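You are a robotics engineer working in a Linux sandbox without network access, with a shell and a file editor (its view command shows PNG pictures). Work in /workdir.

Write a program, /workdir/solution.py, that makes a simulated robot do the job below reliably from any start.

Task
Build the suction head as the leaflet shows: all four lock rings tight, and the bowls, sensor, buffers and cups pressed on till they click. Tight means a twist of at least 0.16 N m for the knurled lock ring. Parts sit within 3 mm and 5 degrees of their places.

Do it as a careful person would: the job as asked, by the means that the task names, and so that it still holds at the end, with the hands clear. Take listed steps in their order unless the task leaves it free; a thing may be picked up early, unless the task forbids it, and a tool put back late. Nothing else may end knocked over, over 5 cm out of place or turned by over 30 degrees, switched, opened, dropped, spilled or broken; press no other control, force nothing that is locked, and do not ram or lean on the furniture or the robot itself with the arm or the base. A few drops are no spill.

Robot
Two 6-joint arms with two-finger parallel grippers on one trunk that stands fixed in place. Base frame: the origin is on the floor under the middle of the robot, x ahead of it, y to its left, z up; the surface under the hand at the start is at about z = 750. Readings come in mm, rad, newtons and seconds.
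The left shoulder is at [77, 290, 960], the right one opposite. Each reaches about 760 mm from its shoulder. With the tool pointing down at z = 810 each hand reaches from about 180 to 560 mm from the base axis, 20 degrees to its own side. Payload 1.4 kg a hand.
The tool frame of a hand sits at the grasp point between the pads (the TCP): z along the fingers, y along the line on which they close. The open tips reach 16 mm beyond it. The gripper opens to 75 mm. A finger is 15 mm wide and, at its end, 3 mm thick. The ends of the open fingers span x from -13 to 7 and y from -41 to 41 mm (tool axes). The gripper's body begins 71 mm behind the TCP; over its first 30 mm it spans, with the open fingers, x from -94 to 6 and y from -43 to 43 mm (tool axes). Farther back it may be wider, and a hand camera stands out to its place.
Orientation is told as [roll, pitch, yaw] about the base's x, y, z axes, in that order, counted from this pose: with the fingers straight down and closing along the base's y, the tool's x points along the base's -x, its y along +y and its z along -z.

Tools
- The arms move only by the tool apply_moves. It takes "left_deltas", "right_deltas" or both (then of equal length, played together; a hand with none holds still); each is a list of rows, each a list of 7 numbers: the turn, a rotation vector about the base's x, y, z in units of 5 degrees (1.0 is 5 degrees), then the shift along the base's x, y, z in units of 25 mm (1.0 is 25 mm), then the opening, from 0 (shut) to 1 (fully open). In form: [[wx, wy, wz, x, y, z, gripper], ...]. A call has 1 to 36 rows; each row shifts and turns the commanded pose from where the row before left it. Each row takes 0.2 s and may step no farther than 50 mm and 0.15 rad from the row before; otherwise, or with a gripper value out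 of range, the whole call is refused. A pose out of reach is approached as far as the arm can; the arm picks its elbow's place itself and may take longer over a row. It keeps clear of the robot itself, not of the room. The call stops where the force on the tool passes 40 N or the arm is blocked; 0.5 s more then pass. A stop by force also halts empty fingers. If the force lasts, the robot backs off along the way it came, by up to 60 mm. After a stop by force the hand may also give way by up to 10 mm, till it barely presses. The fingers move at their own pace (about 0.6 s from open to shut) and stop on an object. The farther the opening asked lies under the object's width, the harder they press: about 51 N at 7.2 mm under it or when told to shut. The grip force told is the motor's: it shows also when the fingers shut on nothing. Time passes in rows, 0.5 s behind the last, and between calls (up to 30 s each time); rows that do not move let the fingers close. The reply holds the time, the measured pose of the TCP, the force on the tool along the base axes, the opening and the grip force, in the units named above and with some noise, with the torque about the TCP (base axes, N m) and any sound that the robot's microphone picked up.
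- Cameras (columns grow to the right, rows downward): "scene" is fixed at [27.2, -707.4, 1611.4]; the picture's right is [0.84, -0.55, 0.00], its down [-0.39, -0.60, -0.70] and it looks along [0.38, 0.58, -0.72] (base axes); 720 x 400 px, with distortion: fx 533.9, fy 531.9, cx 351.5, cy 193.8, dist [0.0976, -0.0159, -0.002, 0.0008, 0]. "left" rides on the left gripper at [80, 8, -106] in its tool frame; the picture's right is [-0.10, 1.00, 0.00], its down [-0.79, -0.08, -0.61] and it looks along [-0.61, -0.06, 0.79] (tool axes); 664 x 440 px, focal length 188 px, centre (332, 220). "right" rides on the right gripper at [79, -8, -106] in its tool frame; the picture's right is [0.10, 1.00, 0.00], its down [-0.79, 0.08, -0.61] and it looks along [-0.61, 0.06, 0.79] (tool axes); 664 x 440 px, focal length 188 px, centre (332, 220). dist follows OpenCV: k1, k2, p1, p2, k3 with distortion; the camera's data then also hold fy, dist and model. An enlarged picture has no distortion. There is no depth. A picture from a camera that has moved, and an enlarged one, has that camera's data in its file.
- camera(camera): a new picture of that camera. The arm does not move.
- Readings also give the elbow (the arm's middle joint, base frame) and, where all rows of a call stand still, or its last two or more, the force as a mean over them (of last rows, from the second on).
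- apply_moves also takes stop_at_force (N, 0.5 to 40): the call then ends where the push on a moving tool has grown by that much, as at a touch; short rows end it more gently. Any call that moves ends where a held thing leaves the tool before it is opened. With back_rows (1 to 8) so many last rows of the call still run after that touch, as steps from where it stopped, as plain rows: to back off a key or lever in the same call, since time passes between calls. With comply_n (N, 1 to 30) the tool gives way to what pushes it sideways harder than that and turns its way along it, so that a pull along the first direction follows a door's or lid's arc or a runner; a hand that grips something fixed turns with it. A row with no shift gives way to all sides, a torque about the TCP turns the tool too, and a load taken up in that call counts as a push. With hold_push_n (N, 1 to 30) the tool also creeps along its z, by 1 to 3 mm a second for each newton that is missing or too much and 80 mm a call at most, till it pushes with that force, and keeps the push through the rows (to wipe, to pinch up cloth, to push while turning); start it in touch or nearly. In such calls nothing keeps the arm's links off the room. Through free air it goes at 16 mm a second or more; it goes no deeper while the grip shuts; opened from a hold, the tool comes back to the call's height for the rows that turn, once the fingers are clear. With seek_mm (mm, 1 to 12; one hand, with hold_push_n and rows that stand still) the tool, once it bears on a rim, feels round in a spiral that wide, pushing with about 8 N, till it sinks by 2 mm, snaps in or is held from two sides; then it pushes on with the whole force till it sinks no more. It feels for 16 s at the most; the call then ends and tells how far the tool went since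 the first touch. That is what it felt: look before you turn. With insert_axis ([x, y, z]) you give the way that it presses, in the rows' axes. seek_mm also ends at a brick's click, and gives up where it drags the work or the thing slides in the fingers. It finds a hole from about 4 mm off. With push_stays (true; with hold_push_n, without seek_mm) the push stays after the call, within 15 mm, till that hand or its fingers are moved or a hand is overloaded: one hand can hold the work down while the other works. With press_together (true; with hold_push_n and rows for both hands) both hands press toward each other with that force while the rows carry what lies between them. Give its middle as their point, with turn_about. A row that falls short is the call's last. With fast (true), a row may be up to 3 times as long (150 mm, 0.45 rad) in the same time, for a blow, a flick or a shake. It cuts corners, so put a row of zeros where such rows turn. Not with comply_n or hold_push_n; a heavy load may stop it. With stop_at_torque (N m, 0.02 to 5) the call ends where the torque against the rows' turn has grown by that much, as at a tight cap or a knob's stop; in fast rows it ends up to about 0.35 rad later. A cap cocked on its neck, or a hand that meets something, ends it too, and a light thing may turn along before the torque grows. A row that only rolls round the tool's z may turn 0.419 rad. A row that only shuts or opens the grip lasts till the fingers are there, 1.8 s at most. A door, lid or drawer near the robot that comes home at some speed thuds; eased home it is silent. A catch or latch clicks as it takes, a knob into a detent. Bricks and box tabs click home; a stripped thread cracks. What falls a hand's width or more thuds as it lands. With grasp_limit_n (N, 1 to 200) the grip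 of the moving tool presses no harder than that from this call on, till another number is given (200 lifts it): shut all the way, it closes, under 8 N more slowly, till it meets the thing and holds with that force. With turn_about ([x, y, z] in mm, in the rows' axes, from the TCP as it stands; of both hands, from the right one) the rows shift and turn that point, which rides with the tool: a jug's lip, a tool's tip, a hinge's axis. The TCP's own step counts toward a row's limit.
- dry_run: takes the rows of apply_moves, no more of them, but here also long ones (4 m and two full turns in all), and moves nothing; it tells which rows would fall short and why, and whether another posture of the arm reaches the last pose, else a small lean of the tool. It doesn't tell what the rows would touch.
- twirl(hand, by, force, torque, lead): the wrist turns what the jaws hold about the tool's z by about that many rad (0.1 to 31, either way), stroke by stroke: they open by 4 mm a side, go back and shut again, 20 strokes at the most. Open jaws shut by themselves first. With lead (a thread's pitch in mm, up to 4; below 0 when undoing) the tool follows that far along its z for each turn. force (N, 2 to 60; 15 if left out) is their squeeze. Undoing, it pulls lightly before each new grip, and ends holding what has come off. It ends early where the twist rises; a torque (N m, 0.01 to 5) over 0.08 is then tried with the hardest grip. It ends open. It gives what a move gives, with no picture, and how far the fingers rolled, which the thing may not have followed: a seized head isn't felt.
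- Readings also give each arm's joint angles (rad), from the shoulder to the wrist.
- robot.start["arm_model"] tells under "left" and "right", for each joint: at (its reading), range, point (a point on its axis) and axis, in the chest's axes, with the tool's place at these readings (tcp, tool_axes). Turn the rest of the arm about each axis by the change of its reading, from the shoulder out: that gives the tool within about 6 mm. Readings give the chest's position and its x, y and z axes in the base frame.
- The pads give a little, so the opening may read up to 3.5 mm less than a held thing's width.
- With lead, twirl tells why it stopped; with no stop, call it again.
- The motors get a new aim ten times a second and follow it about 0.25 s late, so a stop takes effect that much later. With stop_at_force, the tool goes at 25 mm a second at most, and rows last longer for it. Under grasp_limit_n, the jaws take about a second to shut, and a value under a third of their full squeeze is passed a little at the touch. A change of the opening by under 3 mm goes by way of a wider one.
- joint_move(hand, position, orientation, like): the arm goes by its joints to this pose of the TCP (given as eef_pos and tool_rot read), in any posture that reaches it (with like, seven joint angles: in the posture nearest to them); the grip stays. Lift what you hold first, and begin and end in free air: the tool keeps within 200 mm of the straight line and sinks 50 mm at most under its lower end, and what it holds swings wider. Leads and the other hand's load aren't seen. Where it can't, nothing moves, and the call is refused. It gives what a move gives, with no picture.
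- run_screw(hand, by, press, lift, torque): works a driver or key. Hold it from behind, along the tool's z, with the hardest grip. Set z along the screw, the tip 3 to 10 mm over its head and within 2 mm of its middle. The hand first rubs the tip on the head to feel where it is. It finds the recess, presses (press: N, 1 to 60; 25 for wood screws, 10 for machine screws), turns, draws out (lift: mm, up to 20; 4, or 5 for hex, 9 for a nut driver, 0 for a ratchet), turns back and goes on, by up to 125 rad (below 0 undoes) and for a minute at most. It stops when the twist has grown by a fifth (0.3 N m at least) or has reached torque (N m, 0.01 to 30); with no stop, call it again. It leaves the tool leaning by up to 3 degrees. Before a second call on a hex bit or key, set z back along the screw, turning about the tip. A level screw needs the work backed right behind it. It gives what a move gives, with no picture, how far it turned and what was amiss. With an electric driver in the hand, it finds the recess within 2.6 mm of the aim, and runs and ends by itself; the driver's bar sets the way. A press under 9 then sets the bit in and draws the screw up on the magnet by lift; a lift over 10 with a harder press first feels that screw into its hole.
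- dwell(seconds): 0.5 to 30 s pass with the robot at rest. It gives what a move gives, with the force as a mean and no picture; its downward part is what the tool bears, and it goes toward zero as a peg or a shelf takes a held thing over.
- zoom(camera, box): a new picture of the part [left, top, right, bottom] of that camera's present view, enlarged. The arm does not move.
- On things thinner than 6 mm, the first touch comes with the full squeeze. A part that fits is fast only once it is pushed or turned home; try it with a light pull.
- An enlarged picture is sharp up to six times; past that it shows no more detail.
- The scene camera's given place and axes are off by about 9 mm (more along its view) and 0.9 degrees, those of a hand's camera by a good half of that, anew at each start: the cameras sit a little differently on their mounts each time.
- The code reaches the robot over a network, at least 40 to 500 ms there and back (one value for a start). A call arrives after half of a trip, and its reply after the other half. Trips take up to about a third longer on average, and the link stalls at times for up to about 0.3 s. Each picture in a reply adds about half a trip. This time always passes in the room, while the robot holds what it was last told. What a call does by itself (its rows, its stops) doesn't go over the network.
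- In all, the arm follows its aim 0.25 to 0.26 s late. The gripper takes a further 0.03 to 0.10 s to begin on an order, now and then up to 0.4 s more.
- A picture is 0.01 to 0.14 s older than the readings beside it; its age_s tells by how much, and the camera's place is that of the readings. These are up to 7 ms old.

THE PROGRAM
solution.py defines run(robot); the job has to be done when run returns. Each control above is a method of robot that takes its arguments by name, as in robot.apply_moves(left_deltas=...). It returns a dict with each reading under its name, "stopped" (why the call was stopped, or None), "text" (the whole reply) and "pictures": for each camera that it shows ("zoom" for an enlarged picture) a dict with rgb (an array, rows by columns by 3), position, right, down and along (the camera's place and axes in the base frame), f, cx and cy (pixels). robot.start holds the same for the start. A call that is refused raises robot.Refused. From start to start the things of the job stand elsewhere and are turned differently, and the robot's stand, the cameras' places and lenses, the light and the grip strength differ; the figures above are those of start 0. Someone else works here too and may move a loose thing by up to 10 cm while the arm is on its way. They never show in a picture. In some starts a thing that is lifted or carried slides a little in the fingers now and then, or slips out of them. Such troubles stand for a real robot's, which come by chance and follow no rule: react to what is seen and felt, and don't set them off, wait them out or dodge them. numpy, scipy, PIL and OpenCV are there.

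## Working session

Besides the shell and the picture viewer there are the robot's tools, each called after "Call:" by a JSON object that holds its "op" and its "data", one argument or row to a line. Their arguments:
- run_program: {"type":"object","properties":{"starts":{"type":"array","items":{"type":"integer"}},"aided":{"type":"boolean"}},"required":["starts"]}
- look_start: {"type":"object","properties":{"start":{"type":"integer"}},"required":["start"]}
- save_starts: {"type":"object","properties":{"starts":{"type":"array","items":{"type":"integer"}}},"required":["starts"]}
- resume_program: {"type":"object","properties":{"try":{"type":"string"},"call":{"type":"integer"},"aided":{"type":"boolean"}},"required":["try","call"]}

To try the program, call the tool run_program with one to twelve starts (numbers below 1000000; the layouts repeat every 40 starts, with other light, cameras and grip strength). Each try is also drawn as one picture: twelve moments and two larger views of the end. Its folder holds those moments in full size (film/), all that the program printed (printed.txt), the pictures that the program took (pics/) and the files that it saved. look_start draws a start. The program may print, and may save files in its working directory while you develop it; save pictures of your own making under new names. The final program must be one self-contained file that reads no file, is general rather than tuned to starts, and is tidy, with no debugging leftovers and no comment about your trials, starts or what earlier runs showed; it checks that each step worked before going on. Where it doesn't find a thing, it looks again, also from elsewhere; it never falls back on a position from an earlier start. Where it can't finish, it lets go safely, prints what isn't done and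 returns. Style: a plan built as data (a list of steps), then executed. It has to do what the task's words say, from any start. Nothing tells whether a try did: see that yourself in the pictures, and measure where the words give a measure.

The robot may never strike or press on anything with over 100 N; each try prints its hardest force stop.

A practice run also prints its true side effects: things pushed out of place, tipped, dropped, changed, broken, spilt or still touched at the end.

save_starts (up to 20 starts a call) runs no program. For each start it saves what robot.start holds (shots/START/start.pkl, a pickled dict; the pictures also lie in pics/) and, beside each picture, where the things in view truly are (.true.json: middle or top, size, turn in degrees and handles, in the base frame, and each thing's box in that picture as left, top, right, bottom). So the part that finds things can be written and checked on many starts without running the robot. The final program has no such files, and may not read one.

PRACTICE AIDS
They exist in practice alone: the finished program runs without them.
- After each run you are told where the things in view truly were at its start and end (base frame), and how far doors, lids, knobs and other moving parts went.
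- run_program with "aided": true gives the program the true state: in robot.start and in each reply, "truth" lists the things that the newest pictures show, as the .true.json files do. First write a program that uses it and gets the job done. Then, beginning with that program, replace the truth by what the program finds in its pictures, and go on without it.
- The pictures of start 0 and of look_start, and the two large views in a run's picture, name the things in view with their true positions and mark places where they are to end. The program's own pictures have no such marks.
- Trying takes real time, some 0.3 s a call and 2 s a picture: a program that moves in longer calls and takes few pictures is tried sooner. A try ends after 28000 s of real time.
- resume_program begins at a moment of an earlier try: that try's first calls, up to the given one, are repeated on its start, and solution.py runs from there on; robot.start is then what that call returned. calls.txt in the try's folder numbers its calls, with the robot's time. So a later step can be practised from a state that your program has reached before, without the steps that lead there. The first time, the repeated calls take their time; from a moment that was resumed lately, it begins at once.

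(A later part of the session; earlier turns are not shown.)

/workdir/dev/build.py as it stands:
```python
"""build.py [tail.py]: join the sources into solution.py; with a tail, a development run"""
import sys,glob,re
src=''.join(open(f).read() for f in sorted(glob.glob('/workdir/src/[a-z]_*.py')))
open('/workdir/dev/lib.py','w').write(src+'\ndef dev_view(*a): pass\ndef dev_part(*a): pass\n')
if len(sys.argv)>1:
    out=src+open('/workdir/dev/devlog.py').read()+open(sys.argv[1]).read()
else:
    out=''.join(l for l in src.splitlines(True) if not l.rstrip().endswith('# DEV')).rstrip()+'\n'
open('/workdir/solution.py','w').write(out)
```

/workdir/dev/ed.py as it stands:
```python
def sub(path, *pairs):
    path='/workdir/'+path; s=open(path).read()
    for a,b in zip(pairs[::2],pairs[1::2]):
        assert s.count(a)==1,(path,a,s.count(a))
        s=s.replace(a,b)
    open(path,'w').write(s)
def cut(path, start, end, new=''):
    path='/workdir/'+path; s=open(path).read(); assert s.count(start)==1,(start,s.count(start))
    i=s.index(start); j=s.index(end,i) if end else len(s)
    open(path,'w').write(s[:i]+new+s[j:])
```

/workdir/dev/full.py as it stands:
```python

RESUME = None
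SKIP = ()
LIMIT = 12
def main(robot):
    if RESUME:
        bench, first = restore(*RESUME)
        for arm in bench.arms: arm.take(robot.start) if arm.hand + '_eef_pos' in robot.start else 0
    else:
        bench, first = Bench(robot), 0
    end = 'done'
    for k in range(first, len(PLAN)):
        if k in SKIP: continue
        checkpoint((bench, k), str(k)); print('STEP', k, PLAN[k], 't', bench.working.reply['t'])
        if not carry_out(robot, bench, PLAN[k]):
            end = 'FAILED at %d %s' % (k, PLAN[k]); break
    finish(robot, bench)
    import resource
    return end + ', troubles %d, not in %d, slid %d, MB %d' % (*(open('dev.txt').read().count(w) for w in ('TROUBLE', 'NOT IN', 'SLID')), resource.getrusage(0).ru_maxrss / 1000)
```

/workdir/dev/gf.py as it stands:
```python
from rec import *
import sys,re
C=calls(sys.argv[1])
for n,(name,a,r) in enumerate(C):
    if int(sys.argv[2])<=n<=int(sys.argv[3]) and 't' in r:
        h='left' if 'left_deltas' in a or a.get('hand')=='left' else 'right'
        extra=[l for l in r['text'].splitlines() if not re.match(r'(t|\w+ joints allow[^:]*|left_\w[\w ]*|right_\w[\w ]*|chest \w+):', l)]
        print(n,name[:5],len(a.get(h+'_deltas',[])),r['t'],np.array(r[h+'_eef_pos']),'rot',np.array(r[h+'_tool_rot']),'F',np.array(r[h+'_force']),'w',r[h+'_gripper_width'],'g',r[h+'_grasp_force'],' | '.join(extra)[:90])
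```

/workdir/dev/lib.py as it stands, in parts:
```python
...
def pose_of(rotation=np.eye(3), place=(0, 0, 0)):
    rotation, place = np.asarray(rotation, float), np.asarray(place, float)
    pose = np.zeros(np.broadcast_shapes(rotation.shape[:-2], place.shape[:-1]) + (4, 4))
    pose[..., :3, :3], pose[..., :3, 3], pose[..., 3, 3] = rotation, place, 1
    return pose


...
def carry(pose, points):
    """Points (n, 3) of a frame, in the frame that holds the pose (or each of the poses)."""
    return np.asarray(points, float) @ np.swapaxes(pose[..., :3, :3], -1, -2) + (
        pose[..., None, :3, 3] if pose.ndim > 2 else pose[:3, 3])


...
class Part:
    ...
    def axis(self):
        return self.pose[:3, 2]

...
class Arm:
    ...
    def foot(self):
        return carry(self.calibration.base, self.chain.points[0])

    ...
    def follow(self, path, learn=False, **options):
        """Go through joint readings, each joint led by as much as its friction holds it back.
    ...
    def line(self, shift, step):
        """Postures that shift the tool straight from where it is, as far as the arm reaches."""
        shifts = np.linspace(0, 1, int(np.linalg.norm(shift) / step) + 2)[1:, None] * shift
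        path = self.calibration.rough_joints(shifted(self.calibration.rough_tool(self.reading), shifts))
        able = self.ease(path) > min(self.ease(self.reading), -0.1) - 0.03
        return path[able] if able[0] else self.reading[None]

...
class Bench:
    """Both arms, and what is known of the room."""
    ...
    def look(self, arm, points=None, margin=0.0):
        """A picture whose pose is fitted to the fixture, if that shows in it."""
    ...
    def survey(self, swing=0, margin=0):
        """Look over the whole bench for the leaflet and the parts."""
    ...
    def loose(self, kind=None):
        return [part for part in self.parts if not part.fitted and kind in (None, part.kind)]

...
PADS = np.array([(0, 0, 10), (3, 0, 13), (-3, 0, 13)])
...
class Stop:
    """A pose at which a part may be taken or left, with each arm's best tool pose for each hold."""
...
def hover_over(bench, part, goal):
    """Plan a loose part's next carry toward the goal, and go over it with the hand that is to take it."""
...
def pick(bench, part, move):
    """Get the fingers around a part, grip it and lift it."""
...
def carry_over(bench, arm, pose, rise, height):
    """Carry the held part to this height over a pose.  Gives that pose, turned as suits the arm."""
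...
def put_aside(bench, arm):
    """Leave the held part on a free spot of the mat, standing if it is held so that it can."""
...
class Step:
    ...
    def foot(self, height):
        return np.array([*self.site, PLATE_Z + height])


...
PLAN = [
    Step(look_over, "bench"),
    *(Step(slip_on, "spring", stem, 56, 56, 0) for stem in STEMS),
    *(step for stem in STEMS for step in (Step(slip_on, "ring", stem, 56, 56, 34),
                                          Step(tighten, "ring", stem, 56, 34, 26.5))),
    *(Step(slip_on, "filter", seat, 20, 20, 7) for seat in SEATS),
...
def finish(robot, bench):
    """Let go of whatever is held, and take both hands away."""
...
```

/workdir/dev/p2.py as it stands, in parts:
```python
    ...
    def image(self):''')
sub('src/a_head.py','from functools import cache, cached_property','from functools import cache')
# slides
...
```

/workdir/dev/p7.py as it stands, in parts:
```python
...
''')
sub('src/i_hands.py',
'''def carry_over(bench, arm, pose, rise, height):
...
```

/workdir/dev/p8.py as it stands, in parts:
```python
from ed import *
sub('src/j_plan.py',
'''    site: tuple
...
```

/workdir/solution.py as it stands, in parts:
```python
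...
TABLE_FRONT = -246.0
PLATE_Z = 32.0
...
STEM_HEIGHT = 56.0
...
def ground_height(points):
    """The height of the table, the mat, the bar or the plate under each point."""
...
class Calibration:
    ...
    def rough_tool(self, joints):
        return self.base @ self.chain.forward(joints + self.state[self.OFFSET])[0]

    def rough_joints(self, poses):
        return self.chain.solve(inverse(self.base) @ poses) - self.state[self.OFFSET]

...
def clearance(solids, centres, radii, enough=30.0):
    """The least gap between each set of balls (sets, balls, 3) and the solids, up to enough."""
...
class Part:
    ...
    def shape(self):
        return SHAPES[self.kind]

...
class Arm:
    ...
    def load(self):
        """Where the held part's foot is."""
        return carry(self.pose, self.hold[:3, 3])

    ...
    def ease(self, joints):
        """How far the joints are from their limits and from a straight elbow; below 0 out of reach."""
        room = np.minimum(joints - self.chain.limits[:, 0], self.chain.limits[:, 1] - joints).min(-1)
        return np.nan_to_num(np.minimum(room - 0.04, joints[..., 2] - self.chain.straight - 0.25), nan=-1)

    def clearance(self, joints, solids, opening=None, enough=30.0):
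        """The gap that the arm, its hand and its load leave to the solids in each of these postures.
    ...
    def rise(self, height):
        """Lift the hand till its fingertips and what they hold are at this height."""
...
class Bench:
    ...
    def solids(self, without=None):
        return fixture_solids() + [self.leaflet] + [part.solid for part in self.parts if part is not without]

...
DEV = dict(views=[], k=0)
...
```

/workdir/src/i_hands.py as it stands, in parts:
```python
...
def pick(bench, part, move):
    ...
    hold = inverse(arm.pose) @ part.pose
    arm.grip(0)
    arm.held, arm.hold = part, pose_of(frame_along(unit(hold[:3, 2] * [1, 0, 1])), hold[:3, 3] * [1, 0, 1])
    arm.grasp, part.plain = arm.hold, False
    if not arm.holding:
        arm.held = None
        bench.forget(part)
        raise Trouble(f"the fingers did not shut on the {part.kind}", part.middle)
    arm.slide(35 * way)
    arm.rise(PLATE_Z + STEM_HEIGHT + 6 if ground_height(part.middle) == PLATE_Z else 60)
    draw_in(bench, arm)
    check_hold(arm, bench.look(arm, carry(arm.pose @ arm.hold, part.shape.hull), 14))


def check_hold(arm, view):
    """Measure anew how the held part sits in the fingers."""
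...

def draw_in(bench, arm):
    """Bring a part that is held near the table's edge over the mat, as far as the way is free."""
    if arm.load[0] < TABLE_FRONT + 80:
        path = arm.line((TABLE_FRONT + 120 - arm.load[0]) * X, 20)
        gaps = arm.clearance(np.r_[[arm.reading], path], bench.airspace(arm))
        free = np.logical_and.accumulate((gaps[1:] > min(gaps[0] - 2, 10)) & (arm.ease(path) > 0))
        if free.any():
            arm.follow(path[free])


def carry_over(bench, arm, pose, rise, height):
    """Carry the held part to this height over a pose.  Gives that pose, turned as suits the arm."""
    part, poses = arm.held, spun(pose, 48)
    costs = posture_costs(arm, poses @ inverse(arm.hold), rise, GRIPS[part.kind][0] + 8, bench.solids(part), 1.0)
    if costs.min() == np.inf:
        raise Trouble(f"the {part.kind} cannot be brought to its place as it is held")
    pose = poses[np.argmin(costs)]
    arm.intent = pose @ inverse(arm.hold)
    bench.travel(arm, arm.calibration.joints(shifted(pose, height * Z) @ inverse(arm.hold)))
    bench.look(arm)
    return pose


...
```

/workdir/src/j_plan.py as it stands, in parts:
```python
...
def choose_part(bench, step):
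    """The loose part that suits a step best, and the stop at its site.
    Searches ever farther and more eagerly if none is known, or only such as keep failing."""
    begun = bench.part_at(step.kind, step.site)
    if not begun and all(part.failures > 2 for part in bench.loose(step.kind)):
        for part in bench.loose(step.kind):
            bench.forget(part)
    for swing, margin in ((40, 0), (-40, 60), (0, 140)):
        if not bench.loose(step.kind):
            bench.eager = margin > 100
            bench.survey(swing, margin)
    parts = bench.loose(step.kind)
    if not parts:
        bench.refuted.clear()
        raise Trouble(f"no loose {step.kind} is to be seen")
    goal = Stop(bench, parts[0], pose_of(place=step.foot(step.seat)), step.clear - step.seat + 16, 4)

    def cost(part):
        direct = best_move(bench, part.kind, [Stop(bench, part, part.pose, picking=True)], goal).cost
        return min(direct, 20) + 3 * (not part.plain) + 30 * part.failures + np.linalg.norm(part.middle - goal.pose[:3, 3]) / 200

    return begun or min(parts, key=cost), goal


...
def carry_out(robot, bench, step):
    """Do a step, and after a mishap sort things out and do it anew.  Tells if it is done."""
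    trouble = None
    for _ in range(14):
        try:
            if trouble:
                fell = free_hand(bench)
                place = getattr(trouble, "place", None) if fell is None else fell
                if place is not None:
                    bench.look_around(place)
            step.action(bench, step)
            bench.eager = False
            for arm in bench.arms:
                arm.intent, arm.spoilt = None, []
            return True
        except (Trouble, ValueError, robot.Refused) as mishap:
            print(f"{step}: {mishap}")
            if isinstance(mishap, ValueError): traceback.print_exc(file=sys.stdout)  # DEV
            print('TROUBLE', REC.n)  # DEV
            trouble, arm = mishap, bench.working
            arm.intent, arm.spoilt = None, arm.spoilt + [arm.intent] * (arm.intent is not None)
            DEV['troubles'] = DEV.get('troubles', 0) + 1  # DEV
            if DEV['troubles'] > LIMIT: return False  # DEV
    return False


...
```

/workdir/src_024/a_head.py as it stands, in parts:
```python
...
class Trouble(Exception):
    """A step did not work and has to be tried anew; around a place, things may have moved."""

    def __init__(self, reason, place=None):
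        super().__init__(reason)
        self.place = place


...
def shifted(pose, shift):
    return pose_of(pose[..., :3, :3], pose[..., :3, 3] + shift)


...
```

```bash
cd /workdir/dev && cat lie.py | head -40; cat > cupt.py <<'E'

LIMIT = 12
def main(robot):
    bench = Bench(robot); bench.survey()
    step = PLAN[-1]
    part = min(bench.loose('cup'), key=lambda p: p.axis[2])
    goal = Stop(bench, part, pose_of(place=step.foot(step.seat)), step.clear - step.seat + 16, 4)
    move = hover_over(bench, part, goal); arm = move.arm
    log = []
    def slide(shift, step=6.0, old=arm.slide):
        if not arm.held: return old(shift, step)
        arm.slide = old
        for j in arm.line(shift, step):
            try: arm.follow([j])
            finally: log.append('%.1f/%.0f' % (arm.width, arm.reply[arm.hand + '_grasp_force']))
            bench.look(arm, carry(arm.pose, PADS[0]), 45)
    arm.slide = slide
    try:
        pick(bench, part, move)
        pose = carry_over(bench, arm, goal.pose, 29, 29)
        log.append('carried %.1f' % arm.width)
        put_aside(bench, arm)
    except Trouble as t: log.append(str(t)[:60])
    finish(robot, bench)
    return ' '.join(log)
E
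python build.py cupt.py
```

```text
LIMIT = 6
def main(robot):
    bench = Bench(robot); bench.survey(); used = []; out = []
    first = list(bench.parts)
    for swing, margin in ((40, 0), (-40, 60), (0, 140), (None, 0)):
        missing = {k: n - len(bench.loose(k)) for k, n in COUNTS.items() if n != len(bench.loose(k))}
        if missing:
            out.append('missing %s' % missing)
            if swing is not None: bench.survey(swing, margin)
    for p in [p for p in bench.parts if not p.plain and p.axis[2] > 0.98 and p.kind in ('ring', 'filter', 'bowl')]:
        try: bench.inspect(p)
        except Trouble as t: out.append(str(t))
    odd = [p for p in bench.parts if p.axis[2] < 0.98 and p.kind not in ('cup', 'spring') or p not in first][:3]
    for k, part in enumerate(odd):
        step = next(s for s in PLAN if s.kind == part.kind and s not in used and s.action is not tighten and not any(u.site == s.site for u in used)); used.append(step)
        others = [p for p in bench.loose(part.kind) if p is not part]
        for p in others: p.failures += 10
        checkpoint((bench, k), str(k)); print('STEP', k, step, 't', bench.working.reply['t'])
        ok = carry_out(robot, bench, step)
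        for p in others: p.failures -= 10
        out.append('%s%s' % (part.kind, '' if ok else ' FAILED'))
    checkpoint((bench, 0), 'end')
    finish(robot, bench)
    import resource
    return ' '.join(out) + ', troubles %d, not in %d, slid %d, MB %d' % (*(open('dev.txt').read().count(w) for w in ('TROUBLE', 'NOT IN', 'SLID')), resource.getrusage(0).ru_maxrss / 1000)
```

Call:
{"op": "run_program", "data": {
  "starts": [2,82,122,162,202]
}}

```text
start 2: the program ran to its end; ended at 151 s after 104 calls; force stops 0; side effects: none; picture: runs/026_start2/film.png
truly, at the start (base frame, mm): coil spring middle [309.0, 37.0, 775.0], turned 11.0 degrees; coil spring middle [423.0, -2.0, 775.0], turned 63.0 degrees; coil spring middle [232.0, 89.0, 763.0], turned -135.0 degrees; coil spring middle [320.0, 129.0, 775.0], turned -138.0 degrees; air filter middle [366.0, 89.0, 774.0], turned -43.0 degrees; air filter middle [256.0, -103.0, 774.0], turned -13.0 degrees; knurled lock ring middle [235.0, 219.0, 760.0], turned 146.0 degrees; suction cup middle [370.0, -345.0, 780.0], turned -90.0 degrees; knurled lock ring middle [359.0, 176.0, 769.0], turned 46.0 degrees; suction cup middle [226.0, -371.0, 765.0], turned 94.0 degrees; knurled lock ring middle [423.0, 80.0, 769.0], turned -162.0 degrees; suction cup middle [433.0, -316.0, 780.0], turned 152.0 degrees; knurled lock ring middle [355.0, -69.0, 769.0], turned 116.0 degrees; suction cup middle [500.0, -418.0, 780.0], turned 98.0 degrees; filter bowl middle [302.0, -278.0, 780.0], turned -130.0 degrees; buffer peg middle [293.0, 183.0, 790.0], turned 124.0 degrees
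truly, at the end (base frame, mm): coil spring middle [309.0, 37.0, 775.0], turned 11.0 degrees; coil spring middle [423.0, -2.0, 775.0], turned 63.0 degrees; coil spring middle [232.0, 89.0, 763.0], turned -135.0 degrees; coil spring middle [320.0, 129.0, 775.0], turned -138.0 degrees; air filter middle [366.0, 89.0, 774.0], turned -43.0 degrees; air filter middle [256.0, -103.0, 774.0], turned -13.0 degrees; knurled lock ring middle [235.0, 219.0, 760.0], turned 146.0 degrees; suction cup middle [370.0, -345.0, 780.0], turned -90.0 degrees; knurled lock ring middle [359.0, 176.0, 769.0], turned 46.0 degrees; suction cup middle [311.0, -440.0, 777.0], turned -31.0 degrees; knurled lock ring middle [423.0, 80.0, 769.0], turned -162.0 degrees; suction cup middle [433.0, -316.0, 780.0], turned 152.0 degrees; knurled lock ring middle [355.0, -69.0, 769.0], turned 116.0 degrees; suction cup middle [500.0, -418.0, 780.0], turned 98.0 degrees; filter bowl middle [302.0, -278.0, 780.0], turned -130.0 degrees; buffer peg middle [293.0, 183.0, 790.0], turned 124.0 degrees
wall 256 cpu 20 38.1/54 38.1/54 38.1/54 38.1/54 38.1/55 38.1/54 carried 38.1

start 82: the program ran to its end; ended at 156 s after 104 calls; force stops 0; side effects: none; picture: runs/026_start82/film.png
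truly, at the start (base frame, mm): coil spring middle [309.0, 37.0, 775.0], turned 11.0 degrees; coil spring middle [423.0, -2.0, 775.0], turned 63.0 degrees; coil spring middle [232.0, 89.0, 763.0], turned -135.0 degrees; coil spring middle [320.0, 129.0, 775.0], turned -138.0 degrees; air filter middle [366.0, 89.0, 774.0], turned -43.0 degrees; air filter middle [256.0, -103.0, 774.0], turned -13.0 degrees; knurled lock ring middle [235.0, 219.0, 760.0], turned 146.0 degrees; suction cup middle [370.0, -345.0, 780.0], turned -90.0 degrees; knurled lock ring middle [359.0, 176.0, 769.0], turned 46.0 degrees; suction cup middle [226.0, -371.0, 765.0], turned 94.0 degrees; knurled lock ring middle [423.0, 80.0, 769.0], turned -162.0 degrees; suction cup middle [433.0, -316.0, 780.0], turned 152.0 degrees; knurled lock ring middle [355.0, -69.0, 769.0], turned 116.0 degrees; suction cup middle [500.0, -418.0, 780.0], turned 98.0 degrees; filter bowl middle [302.0, -278.0, 780.0], turned -130.0 degrees; buffer peg middle [293.0, 183.0, 790.0], turned 124.0 degrees
truly, at the end (base frame, mm): coil spring middle [309.0, 37.0, 775.0], turned 11.0 degrees; coil spring middle [423.0, -2.0, 775.0], turned 63.0 degrees; coil spring middle [232.0, 89.0, 763.0], turned -135.0 degrees; coil spring middle [320.0, 129.0, 775.0], turned -138.0 degrees; air filter middle [366.0, 89.0, 774.0], turned -43.0 degrees; air filter middle [256.0, -103.0, 774.0], turned -13.0 degrees; knurled lock ring middle [235.0, 219.0, 760.0], turned 146.0 degrees; suction cup middle [370.0, -345.0, 780.0], turned -90.0 degrees; knurled lock ring middle [359.0, 176.0, 769.0], turned 46.0 degrees; suction cup middle [312.0, -444.0, 777.0], turned -16.0 degrees; knurled lock ring middle [423.0, 80.0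, 769.0], turned -162.0 degrees; suction cup middle [433.0, -316.0, 780.0], turned 152.0 degrees; knurled lock ring middle [355.0, -69.0, 769.0], turned 116.0 degrees; suction cup middle [500.0, -418.0, 780.0], turned 98.0 degrees; filter bowl middle [302.0, -278.0, 780.0], turned -130.0 degrees; buffer peg middle [293.0, 183.0, 790.0], turned 124.0 degrees
wall 264 cpu 20 38.5/54 38.5/54 38.5/54 38.5/54 38.5/54 38.5/54 carried 38.5

start 122: the program ran to its end; ended at 135 s after 102 calls; force stops 0; side effects: none; picture: runs/026_start122/film.png
truly, at the start (base frame, mm): coil spring middle [309.0, 37.0, 775.0], turned 11.0 degrees; coil spring middle [423.0, -2.0, 775.0], turned 63.0 degrees; coil spring middle [232.0, 89.0, 763.0], turned -135.0 degrees; coil spring middle [320.0, 129.0, 775.0], turned -138.0 degrees; air filter middle [366.0, 89.0, 774.0], turned -43.0 degrees; air filter middle [256.0, -103.0, 774.0], turned -13.0 degrees; knurled lock ring middle [235.0, 219.0, 760.0], turned 146.0 degrees; suction cup middle [370.0, -345.0, 780.0], turned -90.0 degrees; knurled lock ring middle [359.0, 176.0, 769.0], turned 46.0 degrees; suction cup middle [226.0, -371.0, 765.0], turned 94.0 degrees; knurled lock ring middle [423.0, 80.0, 769.0], turned -162.0 degrees; suction cup middle [433.0, -316.0, 780.0], turned 152.0 degrees; knurled lock ring middle [355.0, -69.0, 769.0], turned 116.0 degrees; suction cup middle [500.0, -418.0, 780.0], turned 98.0 degrees; filter bowl middle [302.0, -278.0, 780.0], turned -130.0 degrees; buffer peg middle [293.0, 183.0, 790.0], turned 124.0 degrees
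truly, at the end (base frame, mm): coil spring middle [309.0, 37.0, 775.0], turned 11.0 degrees; coil spring middle [423.0, -2.0, 775.0], turned 63.0 degrees; coil spring middle [232.0, 89.0, 763.0], turned -135.0 degrees; coil spring middle [320.0, 129.0, 775.0], turned -138.0 degrees; air filter middle [366.0, 89.0, 774.0], turned -43.0 degrees; air filter middle [256.0, -103.0, 774.0], turned -13.0 degrees; knurled lock ring middle [235.0, 219.0, 760.0], turned 146.0 degrees; suction cup middle [370.0, -345.0, 780.0], turned -90.0 degrees; knurled lock ring middle [359.0, 176.0, 769.0], turned 46.0 degrees; suction cup middle [311.0, -440.0, 777.0], turned -23.0 degrees; knurled lock ring middle [423.0, 80.0, 769.0], turned -162.0 degrees; suction cup middle [433.0, -316.0, 780.0], turned 152.0 degrees; knurled lock ring middle [355.0, -69.0, 769.0], turned 116.0 degrees; suction cup middle [500.0, -418.0, 780.0], turned 98.0 degrees; filter bowl middle [302.0, -278.0, 780.0], turned -130.0 degrees; buffer peg middle [293.0, 183.0, 790.0], turned 124.0 degrees
wall 234 cpu 20 38.5/54 38.5/54 38.5/54 38.5/54 38.5/54 38.5/54 carried 38.5

start 162: the program ran to its end; ended at 130 s after 104 calls; force stops 0; side effects: none; picture: runs/026_start162/film.png
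truly, at the start (base frame, mm): coil spring middle [309.0, 37.0, 775.0], turned 11.0 degrees; coil spring middle [423.0, -2.0, 775.0], turned 63.0 degrees; coil spring middle [232.0, 89.0, 763.0], turned -135.0 degrees; coil spring middle [320.0, 129.0, 775.0], turned -138.0 degrees; air filter middle [366.0, 89.0, 774.0], turned -43.0 degrees; air filter middle [256.0, -103.0, 774.0], turned -13.0 degrees; knurled lock ring middle [235.0, 219.0, 760.0], turned 146.0 degrees; suction cup middle [370.0, -345.0, 780.0], turned -90.0 degrees; knurled lock ring middle [359.0, 176.0, 769.0], turned 46.0 degrees; suction cup middle [226.0, -371.0, 765.0], turned 94.0 degrees; knurled lock ring middle [423.0, 80.0, 769.0], turned -162.0 degrees; suction cup middle [433.0, -316.0, 780.0], turned 152.0 degrees; knurled lock ring middle [355.0, -69.0, 769.0], turned 116.0 degrees; suction cup middle [500.0, -418.0, 780.0], turned 98.0 degrees; filter bowl middle [302.0, -278.0, 780.0], turned -130.0 degrees; buffer peg middle [293.0, 183.0, 790.0], turned 124.0 degrees
truly, at the end (base frame, mm): coil spring middle [309.0, 37.0, 775.0], turned 11.0 degrees; coil spring middle [423.0, -2.0, 775.0], turned 63.0 degrees; coil spring middle [232.0, 89.0, 763.0], turned -135.0 degrees; coil spring middle [320.0, 129.0, 775.0], turned -138.0 degrees; air filter middle [366.0, 89.0, 774.0], turned -43.0 degrees; air filter middle [256.0, -103.0, 774.0], turned -13.0 degrees; knurled lock ring middle [235.0, 219.0, 760.0], turned 146.0 degrees; suction cup middle [370.0, -345.0, 780.0], turned -90.0 degrees; knurled lock ring middle [359.0, 176.0, 769.0], turned 46.0 degrees; suction cup middle [312.0, -442.0, 777.0], turned -19.0 degrees; knurled lock ring middle [423.0, 80.0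, 769.0], turned -162.0 degrees; suction cup middle [433.0, -316.0, 780.0], turned 152.0 degrees; knurled lock ring middle [355.0, -69.0, 769.0], turned 116.0 degrees; suction cup middle [500.0, -418.0, 780.0], turned 98.0 degrees; buffer peg middle [293.0, 183.0, 790.0], turned 124.0 degrees; filter bowl middle [428.0, -385.0, 780.0], turned 144.0 degrees
wall 226 cpu 20 38.4/54 38.4/54 38.4/53 38.4/54 38.4/54 38.4/54 carried 38.4

start 202: the program ran to its end; ended at 156 s after 103 calls; force stops 0; side effects: none; picture: runs/026_start202/film.png
truly, at the start (base frame, mm): coil spring middle [309.0, 37.0, 775.0], turned 11.0 degrees; coil spring middle [423.0, -2.0, 775.0], turned 63.0 degrees; coil spring middle [232.0, 89.0, 763.0], turned -135.0 degrees; coil spring middle [320.0, 129.0, 775.0], turned -138.0 degrees; air filter middle [366.0, 89.0, 774.0], turned -43.0 degrees; air filter middle [256.0, -103.0, 774.0], turned -13.0 degrees; knurled lock ring middle [235.0, 219.0, 760.0], turned 146.0 degrees; suction cup middle [370.0, -345.0, 780.0], turned -90.0 degrees; knurled lock ring middle [359.0, 176.0, 769.0], turned 46.0 degrees; suction cup middle [226.0, -371.0, 765.0], turned 94.0 degrees; knurled lock ring middle [423.0, 80.0, 769.0], turned -162.0 degrees; suction cup middle [433.0, -316.0, 780.0], turned 152.0 degrees; knurled lock ring middle [355.0, -69.0, 769.0], turned 116.0 degrees; suction cup middle [500.0, -418.0, 780.0], turned 98.0 degrees; filter bowl middle [302.0, -278.0, 780.0], turned -130.0 degrees; buffer peg middle [293.0, 183.0, 790.0], turned 124.0 degrees
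truly, at the end (base frame, mm): coil spring middle [309.0, 37.0, 775.0], turned 11.0 degrees; coil spring middle [423.0, -2.0, 775.0], turned 63.0 degrees; coil spring middle [232.0, 89.0, 763.0], turned -135.0 degrees; coil spring middle [320.0, 129.0, 775.0], turned -138.0 degrees; air filter middle [366.0, 89.0, 774.0], turned -43.0 degrees; air filter middle [256.0, -103.0, 774.0], turned -13.0 degrees; knurled lock ring middle [235.0, 219.0, 760.0], turned 146.0 degrees; suction cup middle [370.0, -345.0, 780.0], turned -90.0 degrees; knurled lock ring middle [359.0, 176.0, 769.0], turned 46.0 degrees; suction cup middle [312.0, -440.0, 777.0], turned -20.0 degrees; knurled lock ring middle [423.0, 80.0, 769.0], turned -162.0 degrees; suction cup middle [433.0, -316.0, 780.0], turned 152.0 degrees; knurled lock ring middle [355.0, -69.0, 769.0], turned 116.0 degrees; suction cup middle [500.0, -418.0, 780.0], turned 98.0 degrees; filter bowl middle [302.0, -278.0, 780.0], turned -130.0 degrees; buffer peg middle [293.0, 183.0, 790.0], turned 124.0 degrees
wall 266 cpu 19 38.1/54 38.1/54 38.1/54 38.1/54 38.1/54 38.1/54 carried 38.1
```

```bash
cd /workdir/runs && grep -B12 -A8 'TROUBLE 263' 025_start0/dev.txt | cut -c1-170; echo ======; grep -B12 -A14 'TROUBLE 465' 025_start42/dev.txt | cut -c1-150 | grep -v guess; grep -B6 -A16 'TROUBLE 486' 025_start42/dev.txt | cut -c1-150 | grep -v guess; echo ======; grep -B14 -A8 'TROUBLE 753' 025_start47/dev.txt | cut -c1-170
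```

```text
  over [-0.25 -0.58 -2.45] [0.09 0.18]
  lower [37.42 94.23 42.75] [1.5, 0.8, 0.9] False
  lower [37.66 94.27 34.62] [2.5, 0.8, 2.2] False
  lower [37.49 94.65 35.06] [7.2, 3.1, 1.6] False
  height ring 0.75 0.88 [37.99 95.02 33.87]
CHECKPOINT 6 249
STEP 6 tighten the ring at (38.0, 95.0) t 316.5
sweep right 120.0 40.000000000000014
  land [-0.67 -0.27 -0.94]
  stroke True 112.5 w 24.2 [-0.26 -0.13  1.66] [-10.0, -8.6, -2.4] [0.05, -0.23, 0.1] 327.4 
  stroke True 112.5 w 24.6 [ 3.08 -1.52 10.19] [-6.2, -5.4, -1.1] [-0.26, 0.2, 0.15] 333.3 
tighten the ring at (38.0, 95.0): the fingers did not shut on the ring
TROUBLE 263
sweep right 120.0 40.000000000000014
  land [-1.94 -1.96 -2.41]
  land [-0.07 -0.56  0.31]
  stroke True 112.5 w 24.6 [-1.31  0.39 -6.34] [-9.0, -7.6, -1.6] [0.16, 0.11, 0.11] 351.4 
  stroke True 112.5 w 24.4 [ 2.65 -1.44  6.49] [-11.0, -9.1, -0.8] [-0.07, -0.16, 0.11] 358.0 
  stroke True 112.5 w 24.2 [ 2.99 -1.94  6.79] [-11.9, -8.9, 0.8] [-0.07, -0.03, 0.11] 364.5 
  stroke True 112.5 w 24.1 [ 2.95 -1.59  9.74] [-10.6, -9.2, 0.5] [-0.06, 0.22, 0.09] 370.4 
  stroke True 112.5 w 24.6 [ 2.3  -1.35  5.06] [-9.4, -8.2, -0.4] [0.09, -0.2, 0.12] 377.0 
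======
  cinch 0.21 [-5.5, -4.9, -0.9]
  cinch 0.16 [-3.7, -4.5, 0.9]
  cinch 0.31 [-4.5, -4.9, 0.6]
  height ring 0.79 0.83 [-37.99  95.01  25.95]
CHECKPOINT 11 452
STEP 11 slip on the ring at (-38.0, -95.0) t 698.5
  inspect ring 0.57 0.77 [-0.43  0.08  0.9 ]
pick ring [-211.93  363.81   -1.67] [-0.44  0.06  0.9 ] right tilt 60 cost 5.1 direct
  confirm ring 0.76 0.95 [-208.53  365.15   -8.17] moved [0.11 1.82 0.22]
  land [ 0.22 -0.46  0.16]
  confirm ring 0.38 0.8 [-209.57  364.99   -7.71] moved [-1.04 -0.16  0.46]
slip on the ring at (-38.0, -95.0): the ring is not between the fingers
TROUBLE 465
  inspect ring 0.7 0.8 [-0.43  0.09  0.9 ]
pick ring [-212.11  364.09   -1.86] [-0.43  0.07  0.9 ] right tilt 60 cost 8.4 direct
  confirm ring 0.81 0.93 [-208.57  363.49   -8.66] moved [ 0.29 -0.09 -0.06]
  land [-0.67 -0.9   0.82]
  confirm ring 0.41 0.95 [-209.52  363.79   -8.23] moved [-0.95  0.3   0.43]
slip on the ring at (-38.0, -95.0): the ring is not between the fingers
TROUBLE 486
  inspect ring 0.68 0.79 [-0.46  0.04  0.89]
pick ring [-212.11  364.06   -1.82] [-0.44  0.06  0.89] left tilt -40 cost 5.7 [  0.   0.   1. -56. 185.   0.]
  confirm ring 0.79 0.94 [-208.76  363.63   -8.51] moved [0.02 0.05 0.  ]
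  land [-1.87  0.35 -0.97]
  land [-0.78  0.13 -0.15]
  confirm ring 0.87 1.0 [-208.63  363.44   -8.49] moved [ 0.13 -0.2   0.02]
  at part [-0.88 -0.82 -0.02]
  inspect ring 0.7 0.8 [-0.43  0.09  0.9 ]
pick ring [-212.11  364.09   -1.86] [-0.43  0.07  0.9 ] right tilt 60 cost 8.4 direct
  confirm ring 0.81 0.93 [-208.57  363.49   -8.66] moved [ 0.29 -0.09 -0.06]
  land [-0.67 -0.9   0.82]
  confirm ring 0.41 0.95 [-209.52  363.79   -8.23] moved [-0.95  0.3   0.43]
slip on the ring at (-38.0, -95.0): the ring is not between the fingers
TROUBLE 486
  inspect ring 0.68 0.79 [-0.46  0.04  0.89]
pick ring [-212.11  364.06   -1.82] [-0.44  0.06  0.89] left tilt -40 cost 5.7 [  0.   0.   1. -56. 185.   0.]
  confirm ring 0.79 0.94 [-208.76  363.63   -8.51] moved [0.02 0.05 0.  ]
  land [-1.87  0.35 -0.97]
  land [-0.78  0.13 -0.15]
  confirm ring 0.87 1.0 [-208.63  363.44   -8.49] moved [ 0.13 -0.2   0.02]
  at part [-0.88 -0.82 -0.02]
  slipped 0.84 [0. 0.] -1.5 
  hold 0.84 0.96 w 24.3 [ 0.11 -0.91 -0.38 -0.1  -0.02  0.  ]
  slipped 0.89 [0. 0.] -1.5 
  hold 0.86 0.99 w 24.3 [ 0.13 -0.92 -0.41 -0.11 -0.   -0.  ]
  over [-1.28  0.01 21.09] [0.62 0.56]
  land [-0.36 -0.12 -1.58]
  slipped 0.89 [0. 0.] -1.5 
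  hold 0.86 0.99 w 24.3 [ 0.13 -0.93 -0.41 -0.11 -0.01 -0.  ]
  over [-0.37 -0.13 -1.58] [0.33 0.29]
======
  land [-0.38  1.29 -0.78]
  land [-0.23  0.53 -0.35]
  slipped 0.67 [0. 0.] -1.0 
  hold 0.66 0.87 w 16.4 [-0.02 -0.13 -0.61 -0.88  0.01 -0.  ]
  over [-0.27  0.69 -0.45] [-0.06 -0.57]
  lower [-33.16  -0.56  -5.81] [-3.4, -1.6, 5.6] False
  lower [-32.2   -0.96  -6.  ] [-3.9, 1.5, 8.8] False
  pushed 10 [-34.19  -0.05 -10.65] [0.85 1.23 0.07] False [0.5, -2.1, 15.0] [0.63, 0.23, 0.1] 
  eased [-33.52  -0.86  -7.2 ] [1.1, 0.3, 2.6]
  pushed 17 [-35.8    1.99 -14.12] [1.06 1.84 0.22] False [2.6, -0.4, 21.7] [0.93, 0.37, 0.19] 
  eased [-34.4    0.94  -9.3 ] [-0.5, -0.9, 3.5]
  pushed 24 [-36.71   2.69 -16.79] [ 1.25  1.43 -0.02] False [1.7, -2.4, 29.0] [1.09, 0.33, 0.22] 
  eased [-34.41   1.32 -10.64] [1.4, 3.0, 1.7]
press on the sensor at (-34.0, 0.0): the sensor does not click
TROUBLE 753
  slipped 0.69 [0. 0.] 0.0 
  hold 0.65 0.96 w 16.4 [-0.09 -0.18 -0.75 -0.81  0.39  0.  ]
  over [ 0.98 -0.49 21.27] [ 0.32 -0.4 ]
  land [-0.38 -0.07 -1.15]
  slipped 0.71 [0. 0.] 0.0 
  hold 0.6 0.84 w 16.4 [-0.16 -0.36 -1.21  0.35  0.31  0.  ]
  over [ 0.27 -0.14 -1.52] [-1.11  0.36]
  lower [-131.7   111.25  -32.88] [-1.1, -2.9, 1.7] False
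```

```bash
cd /workdir/runs && grep -B9 -A14 'TROUBLE 68' 025_start46/dev.txt | cut -c1-150 | grep -v guess;  grep -A14 'TROUBLE 83' 025_start46/dev.txt | cut -c1-150 | grep -v guess; cd ../dev; python gf.py 025_start46 0 2000 | grep -B4 -A2 'stopped' | grep -v 'torque' | grep -B4 -A2 stopped | cut -c1-230 | head -30
```

```text
  found filter [-198.03  185.35   12.  ] [0. 0. 1.] False
  found buffer [-222.18 -163.43   16.  ] [0. 0. 1.] False
CHECKPOINT 1 61
STEP 1 slip on the spring at (38.0, 95.0) t 99.3
pick spring [-28.24 222.34  13.  ] [0. 0. 1.] right tilt 10 cost 2.6 direct
  confirm spring 0.91 0.71 [-27.86 222.59   0.05] moved [0.39 0.25 0.05]
  land [-0.16 -0.52  1.15]
  confirm spring 0.01 0.0 [-27.86 222.59   0.05] moved [0. 0. 0.]
slip on the spring at (38.0, 95.0): the spring is not between the fingers
TROUBLE 68
pick spring [-28.29 308.97  13.  ] [0. 0. 1.] left tilt 20 cost 3.0 direct
  confirm spring 0.92 0.72 [-27.86 309.13   0.05] moved [0.43 0.16 0.05]
  land [-0.95  1.35 -0.99]
  land [-0.99  0.82  0.87]
  confirm spring 0.91 0.75 [-27.64 309.22   0.06] moved [0.22 0.1  0.01]
  at part [-1.82 -0.95  0.5 ]
slip on the spring at (38.0, 95.0): the fingers did not shut on the spring
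TROUBLE 83
  patches 53 
  patches 28 [(116, 453, 0.25), (-99, 405, 0.19), (116, 429, 0.18), (-99, 429, 0.17), (-3, 333, 0.17), (-75, 405, 0.15), (-75, 429, 0.15), (-51, 405, 
TROUBLE 83
  patches 53 
  patches 28 [(116, 453, 0.25), (-99, 405, 0.19), (116, 429, 0.18), (-99, 429, 0.17), (-3, 333, 0.17), (-75, 405, 0.15), (-75, 429, 0.15), (-51, 405, 
  found spring [-28.36 310.84  13.  ] [0. 0. 1.] True
  found spring [-74.21 147.15  13.  ] [0. 0. 1.] True
pick spring [-74.21 147.15  13.  ] [0. 0. 1.] left tilt 20 cost 2.8 direct
78 apply 1 145.7 [364.  160.3 824. ] rot [ 0.03 -0.39 -0.02] F [ 1.1 -0.8  1.5] w 29.0 g 0.1 
79 apply 5 147.5 [364.1 159.8 811.2] rot [ 0.03 -0.4  -0.02] F [-0.5  0.4  2.3] w 29.0 g 0.0 
80 apply 5 149.3 [364.  159.3 813.1] rot [ 0.02 -0.4  -0.01] F [-0.2  0.4  2.3] w 29.0 g 0.1 
81 apply 4 150.9 [363.2 159.3 790. ] rot [ 0.02 -0.4  -0.01] F [-1.   0.4  2.6] w 29.0 g 0.1 
83 apply 1 152.6 [363.8 160.5 790.8] rot [ 0.02 -0.4  -0.01] F [ 1.9 -1.3 -2. ] w 21.3 g 6.0 stops so far: 1, the hardest at 40 N | stopped in row 1 (left hand): the force on the tool
84 apply 1 154.2 [363.7 159.7 790.7] rot [ 0.02 -0.4  -0.01] F [-0.5 -0.1  1.1] w 14.0 g 50.5 stops so far: 1, the hardest at 40 N
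85 apply 2 155.4 [363.  160.3 791.1] rot [ 0.03 -0.4  -0.01] F [-0.8  0.4 -2.4] w 14.0 g 50.0 stops so far: 1, the hardest at 40 N
```

View /workdir/runs/025_start58/film.png

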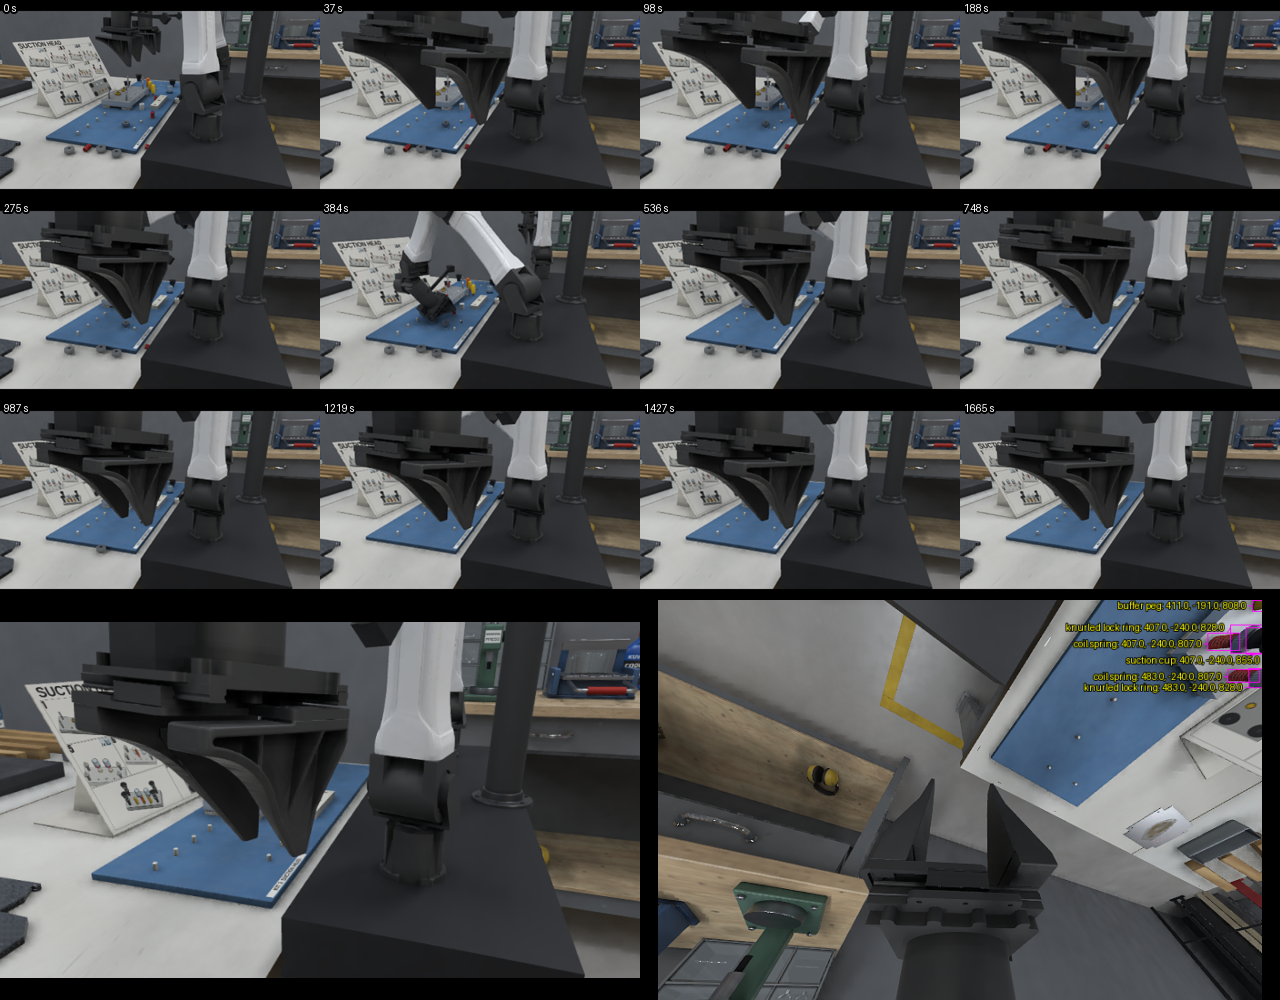

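```bash
cd /workdir/dev && cat > p9.py <<'E'
from ed import *
cut('src/i_hands.py','def draw_in(bench, arm):','def carry_over(')
sub('src/i_hands.py',
'''    arm.slide(35 * way)
    arm.rise(PLATE_Z + STEM_HEIGHT + 6 if ground_height(part.middle) == PLATE_Z else 60)
    draw_in(bench, arm)
    check_hold(arm, bench.look(arm, carry(arm.pose @ arm.hold, part.shape.hull), 14))
''','''    arm.follow(way_out(bench, arm, way))
    arm.rise(PLATE_Z + STEM_HEIGHT + 6 if ground_height(part.middle) == PLATE_Z else 60)
    check_hold(arm, bench.look(arm, carry(arm.pose @ arm.hold, part.shape.hull), 14))


def way_out(bench, arm, way):
    """Postures that lift a gripped part.  From near the table's edge they
    also bring it over the mat, as soon as the things around it allow."""
    inward = TABLE_FRONT + 120 - arm.load[0]
    for straight in (18, 36, 54, 72) if inward > 40 else ():
        shifts = np.r_[np.arange(6, straight + 1, 6)[:, None] * way,
                       np.linspace(straight * way, 72 * Z + inward * X, 8)[1:]]
        path = arm.calibration.rough_joints(shifted(arm.calibration.rough_tool(arm.reading), shifts))
        if (arm.ease(path).min() > min(arm.ease(arm.reading), 0) - 0.03
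                and arm.clearance(path[-7:], bench.solids(arm.held)).min() > 8):
            print('  slant', straight, round(inward))  # DEV
            return path
    if inward > 40: print('  slant none')  # DEV
    return arm.line(35 * way, 6.0)
''')
sub('src/a_head.py',
'''    """A step did not work and has to be tried anew; around a place, things may have moved."""

    def __init__(self, reason, place=None):
        super().__init__(reason)
        self.place = place
''','''    """A step did not work and has to be tried anew.  Around a place, things may have moved;
    the weight is how many of the step's tries this uses up."""

    def __init__(self, reason, place=None, weight=1):
        super().__init__(reason)
        self.place, self.weight = place, weight
''')
sub('src/j_plan.py',
'''raise Trouble(f"no loose {step.kind} is to be seen")''','''raise Trouble(f"no loose {step.kind} is to be seen", weight=5)''',
'''    trouble = None
    for _ in range(14):
''','''    trouble, tries = None, 16
    while tries > 0:
''',
'''            trouble, arm = mishap, bench.working
''','''            trouble, arm, tries = mishap, bench.working, tries - getattr(mishap, "weight", 1)
''')
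E
python p9.py && python build.py full.py && python -c "import ast;ast.parse(open('/workdir/solution.py').read())"; sed -n '/^def free_hand/,$p' ../src/j_plan.py
```

```text
def free_hand(bench):
    """Get the working hand empty and clear of everything.  Gives where a part fell from it, if one did."""
    arm, fell = bench.working, None
    arm.grip(arm.opening)
    arm.relax()
    if arm.held and not arm.holding:
        bench.parts.remove(arm.held)
        fell, arm.held = arm.load, None
    if not arm.held and arm.opening < 1:
        arm.grip(arm.width + 10)
    arm.slide(30 * arm.way_up(arm.pose))
    arm.rise(PLATE_Z + STEM_HEIGHT + 8)
    if arm.held:
        put_aside(bench, arm)
    return fell


def carry_out(robot, bench, step):
    """Do a step, and after a mishap sort things out and do it anew.  Tells if it is done."""
    trouble, tries = None, 16
    while tries > 0:
        try:
            if trouble:
                fell = free_hand(bench)
                place = getattr(trouble, "place", None) if fell is None else fell
                if place is not None:
                    bench.look_around(place)
            step.action(bench, step)
            bench.eager = False
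            for arm in bench.arms:
                arm.intent, arm.spoilt = None, []
            return True
        except (Trouble, ValueError, robot.Refused) as mishap:
            print(f"{step}: {mishap}")
            if isinstance(mishap, ValueError): traceback.print_exc(file=sys.stdout)  # DEV
            print('TROUBLE', REC.n)  # DEV
            trouble, arm, tries = mishap, bench.working, tries - getattr(mishap, "weight", 1)
            arm.intent, arm.spoilt = None, arm.spoilt + [arm.intent] * (arm.intent is not None)
            DEV['troubles'] = DEV.get('troubles', 0) + 1  # DEV
            if DEV['troubles'] > LIMIT: return False  # DEV
    return False


def finish(robot, bench):
    """Let go of whatever is held, and take both hands away."""
    for tidy in (free_hand, lambda bench: bench.park(bench.working)):
        for _ in range(2):
            try:
                tidy(bench)
                break
            except (Trouble, ValueError, robot.Refused) as mishap:
                print(f"clearing the hands: {mishap}")


def run(robot):
    bench, todo = Bench(robot), list(PLAN)
    while todo and carry_out(robot, bench, todo[0]):
        todo.pop(0)
    finish(robot, bench)
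    for step in todo:
        print(f"not done: {step}")
```

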